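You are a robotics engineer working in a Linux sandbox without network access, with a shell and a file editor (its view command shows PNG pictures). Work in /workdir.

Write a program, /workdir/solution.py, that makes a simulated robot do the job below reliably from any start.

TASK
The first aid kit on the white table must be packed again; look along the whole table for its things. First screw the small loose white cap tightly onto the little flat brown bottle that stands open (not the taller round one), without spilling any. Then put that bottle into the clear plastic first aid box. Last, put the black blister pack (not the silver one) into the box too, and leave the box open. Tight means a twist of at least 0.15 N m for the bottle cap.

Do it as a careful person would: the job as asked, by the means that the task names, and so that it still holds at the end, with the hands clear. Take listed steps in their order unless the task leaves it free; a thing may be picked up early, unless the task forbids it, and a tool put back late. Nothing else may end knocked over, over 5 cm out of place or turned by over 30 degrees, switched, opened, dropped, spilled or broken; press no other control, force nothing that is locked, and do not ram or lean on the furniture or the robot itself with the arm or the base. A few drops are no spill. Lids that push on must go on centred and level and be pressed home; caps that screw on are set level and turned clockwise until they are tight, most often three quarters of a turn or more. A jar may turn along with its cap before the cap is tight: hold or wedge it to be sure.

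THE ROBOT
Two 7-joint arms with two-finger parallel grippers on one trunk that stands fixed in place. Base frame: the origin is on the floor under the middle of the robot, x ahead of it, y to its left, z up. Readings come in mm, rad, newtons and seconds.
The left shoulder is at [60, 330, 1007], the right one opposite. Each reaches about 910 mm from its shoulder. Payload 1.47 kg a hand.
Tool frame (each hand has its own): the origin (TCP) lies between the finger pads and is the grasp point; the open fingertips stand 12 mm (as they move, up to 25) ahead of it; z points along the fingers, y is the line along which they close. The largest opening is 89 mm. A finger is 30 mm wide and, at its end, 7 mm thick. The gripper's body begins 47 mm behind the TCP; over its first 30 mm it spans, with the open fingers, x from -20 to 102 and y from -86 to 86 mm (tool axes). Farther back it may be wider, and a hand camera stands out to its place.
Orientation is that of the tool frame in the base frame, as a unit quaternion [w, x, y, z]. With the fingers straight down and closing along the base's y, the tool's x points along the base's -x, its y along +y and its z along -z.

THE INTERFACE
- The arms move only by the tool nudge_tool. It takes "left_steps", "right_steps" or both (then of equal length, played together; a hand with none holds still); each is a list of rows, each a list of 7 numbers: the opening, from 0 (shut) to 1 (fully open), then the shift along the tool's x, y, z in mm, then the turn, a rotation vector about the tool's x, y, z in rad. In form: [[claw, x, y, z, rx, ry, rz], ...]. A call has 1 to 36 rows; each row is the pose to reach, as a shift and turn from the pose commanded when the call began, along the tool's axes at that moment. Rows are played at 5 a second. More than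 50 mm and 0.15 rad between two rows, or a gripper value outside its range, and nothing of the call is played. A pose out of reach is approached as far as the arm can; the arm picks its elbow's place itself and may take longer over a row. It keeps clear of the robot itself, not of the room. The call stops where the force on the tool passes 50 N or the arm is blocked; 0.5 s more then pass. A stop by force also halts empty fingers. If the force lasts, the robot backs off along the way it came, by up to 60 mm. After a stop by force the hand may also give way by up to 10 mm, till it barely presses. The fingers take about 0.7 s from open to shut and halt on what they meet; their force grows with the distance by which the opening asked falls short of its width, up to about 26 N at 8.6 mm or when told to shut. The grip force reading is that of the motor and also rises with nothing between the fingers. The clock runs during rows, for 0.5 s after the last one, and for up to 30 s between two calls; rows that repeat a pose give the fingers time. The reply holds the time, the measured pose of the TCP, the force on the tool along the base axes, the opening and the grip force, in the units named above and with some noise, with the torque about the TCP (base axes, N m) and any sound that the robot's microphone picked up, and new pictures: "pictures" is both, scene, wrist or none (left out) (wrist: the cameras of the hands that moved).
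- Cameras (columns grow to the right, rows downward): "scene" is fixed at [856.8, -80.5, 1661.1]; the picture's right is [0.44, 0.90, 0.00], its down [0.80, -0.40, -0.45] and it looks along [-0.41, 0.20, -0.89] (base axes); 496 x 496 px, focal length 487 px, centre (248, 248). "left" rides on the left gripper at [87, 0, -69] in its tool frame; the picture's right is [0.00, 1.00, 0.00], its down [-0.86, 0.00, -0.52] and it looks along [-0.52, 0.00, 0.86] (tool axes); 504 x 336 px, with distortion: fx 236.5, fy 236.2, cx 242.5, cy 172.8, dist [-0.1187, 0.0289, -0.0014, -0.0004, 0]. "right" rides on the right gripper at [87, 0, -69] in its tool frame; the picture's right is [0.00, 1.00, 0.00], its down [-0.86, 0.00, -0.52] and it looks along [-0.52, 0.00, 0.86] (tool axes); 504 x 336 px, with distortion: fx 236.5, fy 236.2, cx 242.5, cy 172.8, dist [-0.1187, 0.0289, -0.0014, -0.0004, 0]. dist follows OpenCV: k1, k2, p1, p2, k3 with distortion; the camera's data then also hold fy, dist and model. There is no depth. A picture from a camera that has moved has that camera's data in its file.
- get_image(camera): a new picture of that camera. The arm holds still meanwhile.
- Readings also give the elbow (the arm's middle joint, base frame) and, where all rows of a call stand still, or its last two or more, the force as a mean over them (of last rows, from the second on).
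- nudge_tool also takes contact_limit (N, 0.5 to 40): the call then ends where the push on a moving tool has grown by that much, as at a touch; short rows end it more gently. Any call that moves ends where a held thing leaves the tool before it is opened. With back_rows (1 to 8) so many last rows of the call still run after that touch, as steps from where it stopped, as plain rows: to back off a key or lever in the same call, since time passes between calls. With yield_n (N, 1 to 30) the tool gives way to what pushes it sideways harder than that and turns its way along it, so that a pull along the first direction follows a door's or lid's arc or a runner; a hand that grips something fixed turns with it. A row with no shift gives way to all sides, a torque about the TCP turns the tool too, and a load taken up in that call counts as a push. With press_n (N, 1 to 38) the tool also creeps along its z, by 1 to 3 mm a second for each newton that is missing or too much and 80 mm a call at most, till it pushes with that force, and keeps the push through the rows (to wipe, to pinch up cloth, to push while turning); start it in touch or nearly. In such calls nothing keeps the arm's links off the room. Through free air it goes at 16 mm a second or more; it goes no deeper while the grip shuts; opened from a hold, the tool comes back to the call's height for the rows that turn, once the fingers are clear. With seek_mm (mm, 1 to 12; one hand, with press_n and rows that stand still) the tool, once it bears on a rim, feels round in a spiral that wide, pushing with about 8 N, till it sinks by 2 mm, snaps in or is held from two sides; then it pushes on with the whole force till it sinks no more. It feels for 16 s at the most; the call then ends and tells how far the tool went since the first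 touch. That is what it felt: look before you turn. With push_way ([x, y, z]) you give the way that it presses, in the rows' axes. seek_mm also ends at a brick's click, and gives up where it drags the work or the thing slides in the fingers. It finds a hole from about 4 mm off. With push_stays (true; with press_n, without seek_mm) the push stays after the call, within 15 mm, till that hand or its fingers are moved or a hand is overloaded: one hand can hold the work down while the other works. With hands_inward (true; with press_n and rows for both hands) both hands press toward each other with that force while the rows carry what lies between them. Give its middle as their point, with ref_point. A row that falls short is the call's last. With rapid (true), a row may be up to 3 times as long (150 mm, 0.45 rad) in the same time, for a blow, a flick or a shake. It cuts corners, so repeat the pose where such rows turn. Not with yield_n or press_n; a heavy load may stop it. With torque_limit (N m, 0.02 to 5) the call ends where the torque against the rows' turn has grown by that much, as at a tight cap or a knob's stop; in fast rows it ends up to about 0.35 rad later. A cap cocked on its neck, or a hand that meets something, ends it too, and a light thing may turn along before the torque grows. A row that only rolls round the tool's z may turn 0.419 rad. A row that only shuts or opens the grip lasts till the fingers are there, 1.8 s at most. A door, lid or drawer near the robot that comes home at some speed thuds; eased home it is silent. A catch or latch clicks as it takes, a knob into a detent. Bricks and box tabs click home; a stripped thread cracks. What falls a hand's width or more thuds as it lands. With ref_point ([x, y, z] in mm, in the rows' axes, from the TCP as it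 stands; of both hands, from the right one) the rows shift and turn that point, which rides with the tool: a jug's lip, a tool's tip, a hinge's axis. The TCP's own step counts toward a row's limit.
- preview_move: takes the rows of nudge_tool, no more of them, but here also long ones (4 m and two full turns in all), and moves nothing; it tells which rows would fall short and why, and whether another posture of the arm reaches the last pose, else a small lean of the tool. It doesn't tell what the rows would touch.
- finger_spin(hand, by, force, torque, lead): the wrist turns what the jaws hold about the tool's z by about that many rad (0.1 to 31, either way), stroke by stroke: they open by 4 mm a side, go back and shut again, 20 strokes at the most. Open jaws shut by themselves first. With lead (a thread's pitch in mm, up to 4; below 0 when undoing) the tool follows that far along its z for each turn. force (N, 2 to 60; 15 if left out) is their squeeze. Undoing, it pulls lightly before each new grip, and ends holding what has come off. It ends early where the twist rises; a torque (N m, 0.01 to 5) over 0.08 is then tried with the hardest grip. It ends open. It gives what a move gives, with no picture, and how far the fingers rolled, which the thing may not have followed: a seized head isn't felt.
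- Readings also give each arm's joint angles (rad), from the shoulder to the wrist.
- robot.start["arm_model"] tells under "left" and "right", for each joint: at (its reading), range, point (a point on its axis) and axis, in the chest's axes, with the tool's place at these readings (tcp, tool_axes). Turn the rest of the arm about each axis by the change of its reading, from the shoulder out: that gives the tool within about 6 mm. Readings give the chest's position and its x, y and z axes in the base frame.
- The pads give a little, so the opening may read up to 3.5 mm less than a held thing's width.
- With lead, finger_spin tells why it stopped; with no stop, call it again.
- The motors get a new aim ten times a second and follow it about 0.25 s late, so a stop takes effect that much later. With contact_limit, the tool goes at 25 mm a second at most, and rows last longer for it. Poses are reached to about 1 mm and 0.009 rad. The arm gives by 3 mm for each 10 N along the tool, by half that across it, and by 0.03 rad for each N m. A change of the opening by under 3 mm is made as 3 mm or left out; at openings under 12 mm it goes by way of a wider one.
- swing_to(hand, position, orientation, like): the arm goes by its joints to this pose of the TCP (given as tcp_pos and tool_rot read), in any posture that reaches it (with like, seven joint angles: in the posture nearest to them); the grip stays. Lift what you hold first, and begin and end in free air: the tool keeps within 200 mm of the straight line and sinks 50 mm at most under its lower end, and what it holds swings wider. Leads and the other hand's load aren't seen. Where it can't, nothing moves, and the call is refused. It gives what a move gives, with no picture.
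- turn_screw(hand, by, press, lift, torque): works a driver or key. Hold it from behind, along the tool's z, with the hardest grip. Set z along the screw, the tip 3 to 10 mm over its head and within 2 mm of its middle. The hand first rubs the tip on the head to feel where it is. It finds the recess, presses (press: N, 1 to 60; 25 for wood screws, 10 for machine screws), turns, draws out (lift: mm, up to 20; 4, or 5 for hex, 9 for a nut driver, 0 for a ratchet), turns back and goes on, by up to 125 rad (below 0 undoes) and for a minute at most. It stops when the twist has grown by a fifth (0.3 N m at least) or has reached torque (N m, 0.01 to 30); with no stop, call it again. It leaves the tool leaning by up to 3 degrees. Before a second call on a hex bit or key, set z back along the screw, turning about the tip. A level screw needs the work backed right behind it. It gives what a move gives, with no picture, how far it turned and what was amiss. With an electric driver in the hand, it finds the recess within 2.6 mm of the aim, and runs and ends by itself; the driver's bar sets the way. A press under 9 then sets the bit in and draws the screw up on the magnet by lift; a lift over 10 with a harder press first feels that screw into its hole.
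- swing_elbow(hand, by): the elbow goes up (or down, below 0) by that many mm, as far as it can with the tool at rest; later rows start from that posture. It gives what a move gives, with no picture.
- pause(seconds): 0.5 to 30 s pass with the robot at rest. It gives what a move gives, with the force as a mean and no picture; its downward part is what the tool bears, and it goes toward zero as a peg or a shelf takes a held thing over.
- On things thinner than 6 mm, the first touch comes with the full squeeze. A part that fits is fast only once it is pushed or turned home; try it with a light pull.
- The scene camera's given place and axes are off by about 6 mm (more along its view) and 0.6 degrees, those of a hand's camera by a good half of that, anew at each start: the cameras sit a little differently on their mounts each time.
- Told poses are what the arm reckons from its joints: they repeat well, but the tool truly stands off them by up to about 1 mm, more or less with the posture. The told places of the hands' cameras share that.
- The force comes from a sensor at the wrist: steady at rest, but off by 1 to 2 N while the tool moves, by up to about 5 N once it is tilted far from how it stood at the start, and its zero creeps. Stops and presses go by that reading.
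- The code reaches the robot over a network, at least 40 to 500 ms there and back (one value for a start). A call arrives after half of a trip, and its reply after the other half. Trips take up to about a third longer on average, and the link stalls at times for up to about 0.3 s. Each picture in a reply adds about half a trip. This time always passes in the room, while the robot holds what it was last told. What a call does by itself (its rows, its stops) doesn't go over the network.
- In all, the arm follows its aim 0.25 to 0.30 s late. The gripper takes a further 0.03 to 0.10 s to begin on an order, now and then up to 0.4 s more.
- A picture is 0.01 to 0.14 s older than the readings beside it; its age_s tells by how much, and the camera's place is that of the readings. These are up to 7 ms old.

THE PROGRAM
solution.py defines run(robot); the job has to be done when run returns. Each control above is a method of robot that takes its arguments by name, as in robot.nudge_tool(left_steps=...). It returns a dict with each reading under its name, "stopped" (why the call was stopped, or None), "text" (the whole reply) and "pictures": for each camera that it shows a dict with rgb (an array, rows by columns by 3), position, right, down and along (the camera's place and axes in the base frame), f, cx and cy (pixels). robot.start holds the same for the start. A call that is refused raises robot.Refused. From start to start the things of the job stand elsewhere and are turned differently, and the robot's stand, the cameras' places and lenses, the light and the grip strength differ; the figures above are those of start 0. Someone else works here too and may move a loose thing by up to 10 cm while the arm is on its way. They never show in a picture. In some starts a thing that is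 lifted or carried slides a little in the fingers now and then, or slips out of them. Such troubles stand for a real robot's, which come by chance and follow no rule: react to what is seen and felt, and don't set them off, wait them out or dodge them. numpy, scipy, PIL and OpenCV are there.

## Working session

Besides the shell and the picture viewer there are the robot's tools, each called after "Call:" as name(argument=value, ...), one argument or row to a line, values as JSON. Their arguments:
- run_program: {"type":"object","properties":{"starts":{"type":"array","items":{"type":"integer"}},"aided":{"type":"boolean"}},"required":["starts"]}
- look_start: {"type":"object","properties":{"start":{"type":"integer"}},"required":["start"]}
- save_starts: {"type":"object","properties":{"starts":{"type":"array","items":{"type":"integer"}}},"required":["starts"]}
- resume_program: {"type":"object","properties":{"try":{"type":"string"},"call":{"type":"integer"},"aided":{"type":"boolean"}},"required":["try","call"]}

Start 0 reads:
t: 0.0
left_tcp_pos: [424.8, 262.1, 1027.0]
left_tool_rot: [0.0, 0.0, 1.0, 0.0]
left_force: [0.0, 0.0, 0.0]
left_torque: [0.0, 0.0, 0.0]
left_gripper_width: 88.8
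left_gripper_force: 0.1
left_joint angles: [0.56, -0.386, -0.319, 2.229, -0.124, 1.283, -2.843]
left_elbow: [15.0, 378.0, 1296.9]
right_tcp_pos: [424.3, -184.7, 1054.1]
right_tool_rot: [0.001, 0.0, 1.0, 0.0]
right_force: [0.0, 0.0, 0.0]
right_torque: [0.0, 0.0, 0.0]
right_gripper_width: 88.8
right_gripper_force: 0.1
right_joint angles: [1.443, -0.499, -0.848, 2.079, -0.372, 1.419, -2.423]
right_elbow: [85.1, -444.1, 1281.0]
chest position: [0.0, -0.0, 1007.1]
chest axes: [[1.0, 0.0, 0.0], [0.0, 1.0, 0.0], [0.0, 0.0, 1.0]]
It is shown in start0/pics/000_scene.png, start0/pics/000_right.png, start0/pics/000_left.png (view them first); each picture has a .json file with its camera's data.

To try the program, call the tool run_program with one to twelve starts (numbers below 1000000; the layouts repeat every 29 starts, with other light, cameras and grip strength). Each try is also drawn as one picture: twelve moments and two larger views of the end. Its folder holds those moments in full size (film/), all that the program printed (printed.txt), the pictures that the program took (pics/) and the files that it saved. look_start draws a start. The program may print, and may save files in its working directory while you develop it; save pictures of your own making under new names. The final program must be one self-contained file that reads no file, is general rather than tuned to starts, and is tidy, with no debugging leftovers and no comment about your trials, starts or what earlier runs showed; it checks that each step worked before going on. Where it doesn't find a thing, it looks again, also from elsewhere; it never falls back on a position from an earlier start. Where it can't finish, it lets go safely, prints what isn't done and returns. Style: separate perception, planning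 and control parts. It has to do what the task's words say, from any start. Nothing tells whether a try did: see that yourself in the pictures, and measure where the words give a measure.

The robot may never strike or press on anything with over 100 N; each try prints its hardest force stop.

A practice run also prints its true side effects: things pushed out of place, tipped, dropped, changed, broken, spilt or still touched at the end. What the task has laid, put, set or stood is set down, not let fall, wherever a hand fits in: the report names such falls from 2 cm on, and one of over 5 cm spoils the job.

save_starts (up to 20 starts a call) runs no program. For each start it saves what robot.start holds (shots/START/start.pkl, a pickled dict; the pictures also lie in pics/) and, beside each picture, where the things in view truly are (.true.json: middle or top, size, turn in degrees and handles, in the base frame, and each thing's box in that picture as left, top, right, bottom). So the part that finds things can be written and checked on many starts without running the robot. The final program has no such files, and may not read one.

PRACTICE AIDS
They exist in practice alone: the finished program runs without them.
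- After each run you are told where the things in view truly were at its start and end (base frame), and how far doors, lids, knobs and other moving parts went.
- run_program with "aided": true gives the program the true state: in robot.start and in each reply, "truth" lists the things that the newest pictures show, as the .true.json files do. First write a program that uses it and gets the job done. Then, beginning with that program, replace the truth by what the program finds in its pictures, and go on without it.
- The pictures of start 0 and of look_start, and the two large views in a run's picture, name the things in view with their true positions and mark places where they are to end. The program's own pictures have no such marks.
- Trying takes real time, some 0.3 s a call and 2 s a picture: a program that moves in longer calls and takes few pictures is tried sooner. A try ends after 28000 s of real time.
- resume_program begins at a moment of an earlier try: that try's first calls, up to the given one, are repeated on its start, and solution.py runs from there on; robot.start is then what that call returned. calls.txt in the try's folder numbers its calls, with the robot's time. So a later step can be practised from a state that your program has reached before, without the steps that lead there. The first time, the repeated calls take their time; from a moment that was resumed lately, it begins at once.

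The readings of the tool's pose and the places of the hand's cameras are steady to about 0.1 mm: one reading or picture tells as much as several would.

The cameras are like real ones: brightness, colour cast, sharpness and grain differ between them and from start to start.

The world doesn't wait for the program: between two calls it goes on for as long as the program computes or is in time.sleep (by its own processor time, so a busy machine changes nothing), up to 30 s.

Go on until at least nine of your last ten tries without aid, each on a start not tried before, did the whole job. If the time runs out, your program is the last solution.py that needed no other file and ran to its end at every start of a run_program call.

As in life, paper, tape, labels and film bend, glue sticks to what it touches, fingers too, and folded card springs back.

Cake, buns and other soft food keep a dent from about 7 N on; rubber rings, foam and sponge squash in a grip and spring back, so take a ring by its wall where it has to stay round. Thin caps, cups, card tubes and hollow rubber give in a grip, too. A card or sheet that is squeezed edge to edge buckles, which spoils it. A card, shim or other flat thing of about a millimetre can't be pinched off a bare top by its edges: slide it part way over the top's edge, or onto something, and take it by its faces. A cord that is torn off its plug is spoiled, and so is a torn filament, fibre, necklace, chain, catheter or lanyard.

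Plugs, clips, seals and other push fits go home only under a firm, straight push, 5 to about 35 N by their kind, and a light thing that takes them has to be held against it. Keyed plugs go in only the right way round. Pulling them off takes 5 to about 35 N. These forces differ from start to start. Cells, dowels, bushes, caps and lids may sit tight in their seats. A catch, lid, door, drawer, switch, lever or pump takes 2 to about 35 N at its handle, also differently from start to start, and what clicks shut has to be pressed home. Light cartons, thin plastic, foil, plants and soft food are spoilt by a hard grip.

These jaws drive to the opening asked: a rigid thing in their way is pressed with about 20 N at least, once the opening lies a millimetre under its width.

```bash
cd /workdir; ls -laR . | head -50; cat start0/pics/*.json; nproc; free -g; python3 -c "import cv2, scipy, numpy; print(cv2.__version__, scipy.__version__, numpy.__version__)"; pip list 2>/dev/null
```

```text
.:
total 16
drwxr-xr-x  4 agent agent 4096 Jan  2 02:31 .
drwxr-xr-x 22 root  root  4096 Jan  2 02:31 ..
drwxr-xr-x  2 agent agent 4096 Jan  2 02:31 pics
drwxr-xr-x  3 agent agent 4096 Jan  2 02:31 start0

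./pics:
total 8
drwxr-xr-x 2 agent agent 4096 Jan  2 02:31 .
drwxr-xr-x 4 agent agent 4096 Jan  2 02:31 ..

./start0:
total 12
drwxr-xr-x 3 agent agent 4096 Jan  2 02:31 .
drwxr-xr-x 4 agent agent 4096 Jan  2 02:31 ..
drwxr-xr-x 2 agent agent 4096 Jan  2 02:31 pics

./start0/pics:
total 760
drwxr-xr-x 2 agent agent   4096 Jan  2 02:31 .
drwxr-xr-x 3 agent agent   4096 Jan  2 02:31 ..
-rw-r--r-- 1 agent agent    273 Jan  1  1970 000_left.json
-rw-r--r-- 1 agent agent 202995 Jan  1  1970 000_left.png
-rw-r--r-- 1 agent agent    275 Jan  1  1970 000_right.json
-rw-r--r-- 1 agent agent 238094 Jan  1  1970 000_right.png
-rw-r--r-- 1 agent agent    193 Jan  1  1970 000_scene.json
-rw-r--r-- 1 agent agent 311102 Jan  1  1970 000_scene.png
{"position": [337.9, 262.0, 1097.1], "right": [0.0008, 1.0, 0.0008], "down": [0.8564, -0.0011, 0.5164], "along": [0.5164, 0.0002, -0.8564], "f": 236.5, "cx": 242.5, "cy": 172.8, "fy": 236.2, "dist": [-0.1187, 0.0289, -0.0014, -0.0004, 0], "model": "radial", "age_s": 0.027}{"position": [337.2, -184.4, 1123.0], "right": [0.0008, 1.0, 0.0003], "down": [0.8555, -0.0008, 0.5177], "along": [0.5177, -0.0002, -0.8555], "f": 236.5, "cx": 242.5, "cy": 172.8, "fy": 236.2, "dist": [-0.1187, 0.0289, -0.0014, -0.0004, 0], "model": "radial", "age_s": 0.049}{"position": [856.8, -80.5, 1661.1], "right": [0.444, 0.896, 0.0], "down": [0.7985, -0.3957, -0.4536], "along": [-0.4064, 0.2014, -0.8912], "f": 487.4, "cx": 248.0, "cy": 248.0, "age_s": 0.037}2
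               total        used        free      shared  buff/cache   available
Mem:               3           0           3           0           0           3
Swap:              0           0           0
4.12.0 1.16.1 2.3.5
```

View /workdir/start0/pics/000_scene.png

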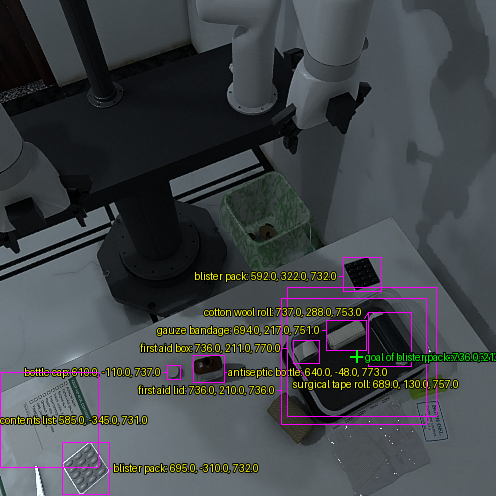

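View /workdir/start0/pics/000_right.png

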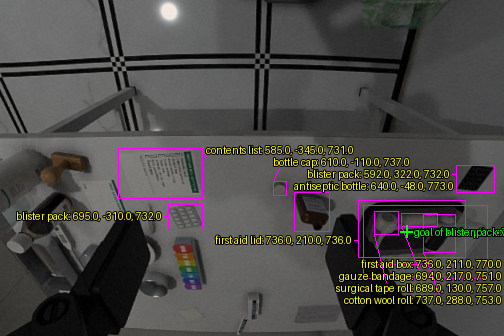

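View /workdir/start0/pics/000_left.png

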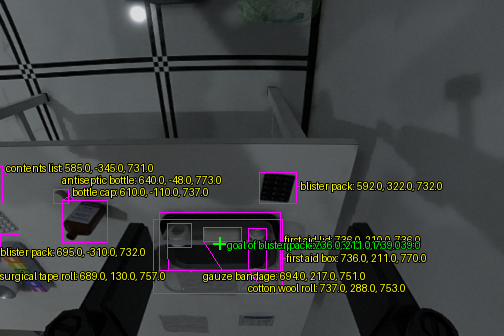

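Call:
save_starts(
  starts=[0,1,2,3,4,5,6,7,8,9,10,11,12,13,14,15,16,17,18,19],
)

```text
shots/0: start.pkl, pics/000_scene.true.json, pics/000_right.true.json, pics/000_left.true.json
shots/1: start.pkl, pics/000_scene.true.json, pics/000_right.true.json, pics/000_left.true.json
shots/2: start.pkl, pics/000_scene.true.json, pics/000_right.true.json, pics/000_left.true.json
shots/3: start.pkl, pics/000_scene.true.json, pics/000_right.true.json, pics/000_left.true.json
shots/4: start.pkl, pics/000_scene.true.json, pics/000_right.true.json, pics/000_left.true.json
shots/5: start.pkl, pics/000_scene.true.json, pics/000_right.true.json, pics/000_left.true.json
shots/6: start.pkl, pics/000_scene.true.json, pics/000_right.true.json, pics/000_left.true.json
shots/7: start.pkl, pics/000_scene.true.json, pics/000_right.true.json, pics/000_left.true.json
shots/8: start.pkl, pics/000_scene.true.json, pics/000_right.true.json, pics/000_left.true.json
shots/9: start.pkl, pics/000_scene.true.json, pics/000_right.true.json, pics/000_left.true.json
shots/10: start.pkl, pics/000_scene.true.json, pics/000_right.true.json, pics/000_left.true.json
shots/11: start.pkl, pics/000_scene.true.json, pics/000_right.true.json, pics/000_left.true.json
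shots/12: start.pkl, pics/000_scene.true.json, pics/000_right.true.json, pics/000_left.true.json
shots/13: start.pkl, pics/000_scene.true.json, pics/000_right.true.json, pics/000_left.true.json
shots/14: start.pkl, pics/000_scene.true.json, pics/000_right.true.json, pics/000_left.true.json
shots/15: start.pkl, pics/000_scene.true.json, pics/000_right.true.json, pics/000_left.true.json
shots/16: start.pkl, pics/000_scene.true.json, pics/000_right.true.json, pics/000_left.true.json
shots/17: start.pkl, pics/000_scene.true.json, pics/000_right.true.json, pics/000_left.true.json
shots/18: start.pkl, pics/000_scene.true.json, pics/000_right.true.json, pics/000_left.true.json
shots/19: start.pkl, pics/000_scene.true.json, pics/000_right.true.json, pics/000_left.true.json
```

```bash
cd /workdir; ls shots/0 shots/0/pics; python3 - <<'E'
import pickle, json
s=pickle.load(open('shots/0/start.pkl','rb'))
for k,v in s.items():
    if k=='pictures':
        for c,p in v.items(): print(c,{a:(b if a!='rgb' else b.shape) for a,b in p.items()})
    else: print(k,':',v)
for c in ['scene','left','right']:
    print(c); print(open(f'shots/0/pics/000_{c}.true.json').read())
E
```

```text
shots/0:
pics
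start.pkl

shots/0/pics:
000_left.json
000_left.png
000_left.true.json
000_right.json
000_right.png
000_right.true.json
000_scene.json
000_scene.png
000_scene.true.json
stopped : None
text : t: 0.0
left_tcp_pos: [424.8, 262.1, 1027.0]
left_tool_rot: [0.0, 0.0, 1.0, 0.0]
left_force: [0.0, 0.0, 0.0]
left_torque: [0.0, 0.0, 0.0]
left_gripper_width: 88.8
left_gripper_force: 0.1
left_joint angles: [0.56, -0.386, -0.319, 2.229, -0.124, 1.283, -2.843]
left_elbow: [15.0, 378.0, 1296.9]
right_tcp_pos: [424.3, -184.7, 1054.1]
right_tool_rot: [0.001, 0.0, 1.0, 0.0]
right_force: [0.0, 0.0, 0.0]
right_torque: [0.0, 0.0, 0.0]
right_gripper_width: 88.8
right_gripper_force: 0.1
right_joint angles: [1.443, -0.499, -0.848, 2.079, -0.372, 1.419, -2.423]
right_elbow: [85.1, -444.1, 1281.0]
chest position: [0.0, -0.0, 1007.1]
chest axes: [[1.0, 0.0, 0.0], [0.0, 1.0, 0.0], [0.0, 0.0, 1.0]]
t : 0.0
left_tcp_pos : [424.8, 262.1, 1027.0]
left_tool_rot : [0.0, 0.0, 1.0, 0.0]
left_force : [0.0, 0.0, 0.0]
left_torque : [0.0, 0.0, 0.0]
left_gripper_width : 88.8
left_gripper_force : 0.1
left_joint angles : [0.56, -0.386, -0.319, 2.229, -0.124, 1.283, -2.843]
left_elbow : [15.0, 378.0, 1296.9]
right_tcp_pos : [424.3, -184.7, 1054.1]
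right_tool_rot : [0.001, 0.0, 1.0, 0.0]
right_force : [0.0, 0.0, 0.0]
right_torque : [0.0, 0.0, 0.0]
right_gripper_width : 88.8
right_gripper_force : 0.1
right_joint angles : [1.443, -0.499, -0.848, 2.079, -0.372, 1.419, -2.423]
right_elbow : [85.1, -444.1, 1281.0]
chest position : [0.0, -0.0, 1007.1]
chest axes : [[1.0, 0.0, 0.0], [0.0, 1.0, 0.0], [0.0, 0.0, 1.0]]
scene {'position': array([ 856.8,  -80.5, 1661.1]), 'right': array([0.444, 0.896, 0.   ]), 'down': array([ 0.7985, -0.3957, -0.4536]), 'along': array([-0.4064,  0.2014, -0.8912]), 'f': 487.4, 'cx': 248.0, 'cy': 248.0, 'age_s': 0.037, 'rgb': (496, 496, 3)}
right {'position': array([ 337.2, -184.4, 1123. ]), 'right': array([8.e-04, 1.e+00, 3.e-04]), 'down': array([ 8.555e-01, -8.000e-04,  5.177e-01]), 'along': array([ 5.177e-01, -2.000e-04, -8.555e-01]), 'f': 236.5, 'cx': 242.5, 'cy': 172.8, 'fy': 236.2, 'dist': array([-0.1187,  0.0289, -0.0014, -0.0004,  0.    ]), 'model': 'radial', 'age_s': 0.049, 'rgb': (336, 504, 3)}
left {'position': array([ 337.9,  262. , 1097.1]), 'right': array([8.e-04, 1.e+00, 8.e-04]), 'down': array([ 0.8564, -0.0011,  0.5164]), 'along': array([ 5.164e-01,  2.000e-04, -8.564e-01]), 'f': 236.5, 'cx': 242.5, 'cy': 172.8, 'fy': 236.2, 'dist': array([-0.1187,  0.0289, -0.0014, -0.0004,  0.    ]), 'model': 'radial', 'age_s': 0.027, 'rgb': (336, 504, 3)}
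arm_model : {'left': {'at': [0.55955, -0.38537, -0.31905, 2.22809, -0.12374, 1.28352, -2.84384], 'range': [[-3.05433, 3.05433], [-2.02458, 2.05949], [-3.05433, 3.05433], [-0.05236, 3.15905], [-3.05433, 3.05433], [-1.65806, 3.10669], [-3.05433, 3.05433]], 'point': [[60.0, 330.0, 0.0], [60.0, 330.0, 0.0], [-33.3, 388.4, 271.5], [14.6, 377.9, 290.3], [352.2, 284.3, 266.8], [352.2, 284.3, 266.8], [424.8, 262.0, 169.8]], 'axis': [[0.0, 0.0, -1.0], [0.5307, 0.8475, 0.0], [0.3186, -0.1995, -0.9267], [0.2577, 0.959, -0.1179], [-0.9168, 0.2812, 0.2837], [0.2934, 0.956, 0.0005], [0.0003, -0.0006, 1.0]], 'slides': [False, False, False, False, False, False, False], 'tcp': [424.8, 262.1, 20.0], 'tool_axes': [[-1.0, 0.0, 0.0003], [0.0, 1.0, 0.0006], [-0.0003, 0.0006, -1.0]]}, 'right': {'at': [1.44356, -0.49847, -0.84788, 2.07816, -0.3721, 1.41878, -2.42304], 'range': [[-3.05433, 3.05433], [-2.02458, 2.05949], [-3.05433, 3.05433], [-0.05236, 3.15905], [-3.05433, 3.05433], [-1.65806, 3.10669], [-3.05433, 3.05433]], 'point': [[60.0, -330.0, 0.0], [60.0, -330.0, 0.0], [42.2, -469.0, 257.3], [85.1, -443.7, 273.9], [366.7, -234.8, 293.9], [366.7, -234.8, 293.9], [424.0, -184.7, 197.0]], 'axis': [[0.0, 0.0, 1.0], [-0.9919, 0.127, 0.0], [-0.0607, -0.4743, 0.8783], [-0.5726, 0.7373, 0.3586], [0.7441, 0.6509, -0.1503], [-0.6585, 0.7526, -0.001], [0.0015, 0.0, -1.0]], 'slides': [False, False, False, False, False, False, False], 'tcp': [424.2, -184.7, 47.2], 'tool_axes': [[-1.0, -0.0002, -0.0015], [-0.0002, 1.0, 0.0], [0.0015, 0.0, -1.0]]}}
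scene
{"time_s": 0.0, "things": [{"name": "antiseptic bottle", "centre": [640.0, -48.0, 773.0], "size": [52.0, 28.0, 87.0], "yaw": -103.0, "tilt": 0, "foot_top_z": [730.0, 817.0], "box": [193, 355, 224, 382]}, {"name": "first aid box", "centre": [736.0, 211.0, 770.0], "size": [162.0, 240.0, 74.0], "yaw": 1.0, "tilt": 0, "foot_top_z": [733.0, 807.0], "box": [287, 287, 436, 416]}, {"name": "blister pack", "centre": [592.0, 322.0, 732.0], "size": [64.0, 59.0, 4.0], "yaw": -7.0, "tilt": 0, "foot_top_z": [730.0, 734.0], "box": [343, 257, 381, 291]}, {"name": "bottle cap", "centre": [610.0, -110.0, 737.0], "size": [23.0, 23.0, 14.0], "yaw": 0.0, "tilt": 0, "foot_top_z": [730.0, 744.0], "box": [167, 365, 180, 379]}, {"name": "gauze bandage", "centre": [694.0, 217.0, 751.0], "corners": [[706.0, 251.0, 747.0], [681.0, 251.0, 754.0], [682.0, 181.0, 747.0], [707.0, 182.0, 747.0]], "top_z": 765.0, "box": [326, 320, 366, 350]}, {"name": "contents list", "centre": [585.0, -345.0, 731.0], "corners": [[632.0, -268.0, 730.0], [528.0, -275.0, 731.0], [538.0, -422.0, 730.0], [643.0, -415.0, 730.0]], "top_z": 732.0, "own_corners": [[538.0, -422.0, 730.0], [643.0, -415.0, 730.0], [632.0, -268.0, 730.0], [528.0, -275.0, 731.0]], "lies_open": 1.0, "box": [0, 372, 98, 467]}, {"name": "surgical tape roll", "centre": [689.0, 130.0, 757.0], "size": [42.0, 42.0, 25.0], "yaw": 90.0, "tilt": 90, "foot_top_z": [727.0, 786.0], "box": [293, 340, 319, 363]}, {"name": "cotton wool roll", "centre": [737.0, 288.0, 753.0], "corners": [[787.0, 300.0, 755.0], [685.0, 299.0, 749.0], [686.0, 274.0, 755.0], [782.0, 271.0, 751.0]], "top_z": 768.0, "box": [368, 312, 411, 366]}, {"name": "first aid lid", "centre": [736.0, 210.0, 736.0], "size": [170.0, 248.0, 12.0], "yaw": -179.0, "tilt": 180, "foot_top_z": [730.0,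 741.0], "box": [281, 298, 426, 424]}, {"name": "blister pack", "centre": [695.0, -310.0, 732.0], "size": [64.0, 59.0, 4.0], "yaw": 14.0, "tilt": 0, "foot_top_z": [730.0, 734.0], "box": [62, 442, 109, 494]}]}
left
{"time_s": 0.0, "things": [{"name": "antiseptic bottle", "centre": [640.0, -48.0, 773.0], "size": [52.0, 28.0, 87.0], "yaw": -103.0, "tilt": 0, "foot_top_z": [730.0, 817.0], "box": [62, 200, 107, 242]}, {"name": "first aid box", "centre": [736.0, 211.0, 770.0], "size": [162.0, 240.0, 74.0], "yaw": 1.0, "tilt": 0, "foot_top_z": [733.0, 807.0], "box": [153, 219, 282, 293]}, {"name": "blister pack", "centre": [592.0, 322.0, 732.0], "size": [64.0, 59.0, 4.0], "yaw": -7.0, "tilt": 0, "foot_top_z": [730.0, 734.0], "box": [259, 172, 296, 203]}, {"name": "bottle cap", "centre": [610.0, -110.0, 737.0], "size": [23.0, 23.0, 14.0], "yaw": 0.0, "tilt": 0, "foot_top_z": [730.0, 744.0], "box": [53, 189, 68, 203]}, {"name": "gauze bandage", "centre": [694.0, 217.0, 751.0], "corners": [[706.0, 251.0, 747.0], [681.0, 251.0, 754.0], [682.0, 181.0, 747.0], [707.0, 182.0, 747.0]], "top_z": 765.0, "box": [203, 227, 241, 241]}, {"name": "contents list", "centre": [585.0, -345.0, 731.0], "corners": [[632.0, -268.0, 730.0], [528.0, -275.0, 731.0], [538.0, -422.0, 730.0], [643.0, -415.0, 730.0]], "top_z": 732.0, "own_corners": [[538.0, -422.0, 730.0], [643.0, -415.0, 730.0], [632.0, -268.0, 730.0], [528.0, -275.0, 731.0]], "lies_open": 1.0, "box": [-25, 166, 2, 203]}, {"name": "surgical tape roll", "centre": [689.0, 130.0, 757.0], "size": [42.0, 42.0, 25.0], "yaw": 90.0, "tilt": 90, "foot_top_z": [727.0, 786.0], "box": [167, 223, 191, 247]}, {"name": "cotton wool roll", "centre": [737.0, 288.0, 753.0], "corners": [[787.0, 300.0, 755.0], [685.0, 299.0, 749.0], [686.0, 274.0, 755.0], [782.0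, 271.0, 751.0]], "top_z": 768.0, "box": [248, 228, 266, 269]}, {"name": "first aid lid", "centre": [736.0, 210.0, 736.0], "size": [170.0, 248.0, 12.0], "yaw": -179.0, "tilt": 180, "foot_top_z": [730.0, 741.0], "box": [159, 212, 280, 270]}, {"name": "blister pack", "centre": [695.0, -310.0, 732.0], "size": [64.0, 59.0, 4.0], "yaw": 14.0, "tilt": 0, "foot_top_z": [730.0, 734.0], "box": [-18, 209, 19, 234]}]}
right
{"time_s": 0.0, "things": [{"name": "antiseptic bottle", "centre": [640.0, -48.0, 773.0], "size": [52.0, 28.0, 87.0], "yaw": -103.0, "tilt": 0, "foot_top_z": [730.0, 817.0], "box": [294, 192, 329, 231]}, {"name": "first aid box", "centre": [736.0, 211.0, 770.0], "size": [162.0, 240.0, 74.0], "yaw": 1.0, "tilt": 0, "foot_top_z": [733.0, 807.0], "box": [363, 205, 487, 278]}, {"name": "blister pack", "centre": [592.0, 322.0, 732.0], "size": [64.0, 59.0, 4.0], "yaw": -7.0, "tilt": 0, "foot_top_z": [730.0, 734.0], "box": [456, 165, 494, 192]}, {"name": "bottle cap", "centre": [610.0, -110.0, 737.0], "size": [23.0, 23.0, 14.0], "yaw": 0.0, "tilt": 0, "foot_top_z": [730.0, 744.0], "box": [273, 181, 286, 195]}, {"name": "gauze bandage", "centre": [694.0, 217.0, 751.0], "corners": [[706.0, 251.0, 747.0], [681.0, 251.0, 754.0], [682.0, 181.0, 747.0], [707.0, 182.0, 747.0]], "top_z": 765.0, "box": [401, 213, 437, 226]}, {"name": "contents list", "centre": [585.0, -345.0, 731.0], "corners": [[632.0, -268.0, 730.0], [528.0, -275.0, 731.0], [538.0, -422.0, 730.0], [643.0, -415.0, 730.0]], "top_z": 732.0, "own_corners": [[538.0, -422.0, 730.0], [643.0, -415.0, 730.0], [632.0, -268.0, 730.0], [528.0, -275.0, 731.0]], "lies_open": 1.0, "box": [118, 148, 202, 198]}, {"name": "surgical tape roll", "centre": [689.0, 130.0, 757.0], "size": [42.0, 42.0, 25.0], "yaw": 90.0, "tilt": 90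, "foot_top_z": [727.0, 786.0], "box": [374, 211, 398, 234]}, {"name": "cotton wool roll", "centre": [737.0, 288.0, 753.0], "corners": [[787.0, 300.0, 755.0], [685.0, 299.0, 749.0], [686.0, 274.0, 755.0], [782.0, 271.0, 751.0]], "top_z": 768.0, "box": [423, 214, 455, 252]}, {"name": "first aid lid", "centre": [736.0, 210.0, 736.0], "size": [170.0, 248.0, 12.0], "yaw": -179.0, "tilt": 180, "foot_top_z": [730.0, 741.0], "box": [358, 200, 465, 257]}, {"name": "blister pack", "centre": [695.0, -310.0, 732.0], "size": [64.0, 59.0, 4.0], "yaw": 14.0, "tilt": 0, "foot_top_z": [730.0, 734.0], "box": [168, 204, 202, 229]}]}
```

Call:
save_starts(
  starts=[20,21,22,23,24,25,26,27,28,29,30,31,32,33,34,35,36,37,38,39],
)

```text
shots/20: start.pkl, pics/000_scene.true.json, pics/000_right.true.json, pics/000_left.true.json
shots/21: start.pkl, pics/000_scene.true.json, pics/000_right.true.json, pics/000_left.true.json
shots/22: start.pkl, pics/000_scene.true.json, pics/000_right.true.json, pics/000_left.true.json
shots/23: start.pkl, pics/000_scene.true.json, pics/000_right.true.json, pics/000_left.true.json
shots/24: start.pkl, pics/000_scene.true.json, pics/000_right.true.json, pics/000_left.true.json
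shots/25: start.pkl, pics/000_scene.true.json, pics/000_right.true.json, pics/000_left.true.json
shots/26: start.pkl, pics/000_scene.true.json, pics/000_right.true.json, pics/000_left.true.json
shots/27: start.pkl, pics/000_scene.true.json, pics/000_right.true.json, pics/000_left.true.json
shots/28: start.pkl, pics/000_scene.true.json, pics/000_right.true.json, pics/000_left.true.json
shots/29: start.pkl, pics/000_scene.true.json, pics/000_right.true.json, pics/000_left.true.json
shots/30: start.pkl, pics/000_scene.true.json, pics/000_right.true.json, pics/000_left.true.json
shots/31: start.pkl, pics/000_scene.true.json, pics/000_right.true.json, pics/000_left.true.json
shots/32: start.pkl, pics/000_scene.true.json, pics/000_right.true.json, pics/000_left.true.json
shots/33: start.pkl, pics/000_scene.true.json, pics/000_right.true.json, pics/000_left.true.json
shots/34: start.pkl, pics/000_scene.true.json, pics/000_right.true.json, pics/000_left.true.json
shots/35: start.pkl, pics/000_scene.true.json, pics/000_right.true.json, pics/000_left.true.json
shots/36: start.pkl, pics/000_scene.true.json, pics/000_right.true.json, pics/000_left.true.json
shots/37: start.pkl, pics/000_scene.true.json, pics/000_right.true.json, pics/000_left.true.json
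shots/38: start.pkl, pics/000_scene.true.json, pics/000_right.true.json, pics/000_left.true.json
shots/39: start.pkl, pics/000_scene.true.json, pics/000_right.true.json, pics/000_left.true.json
```

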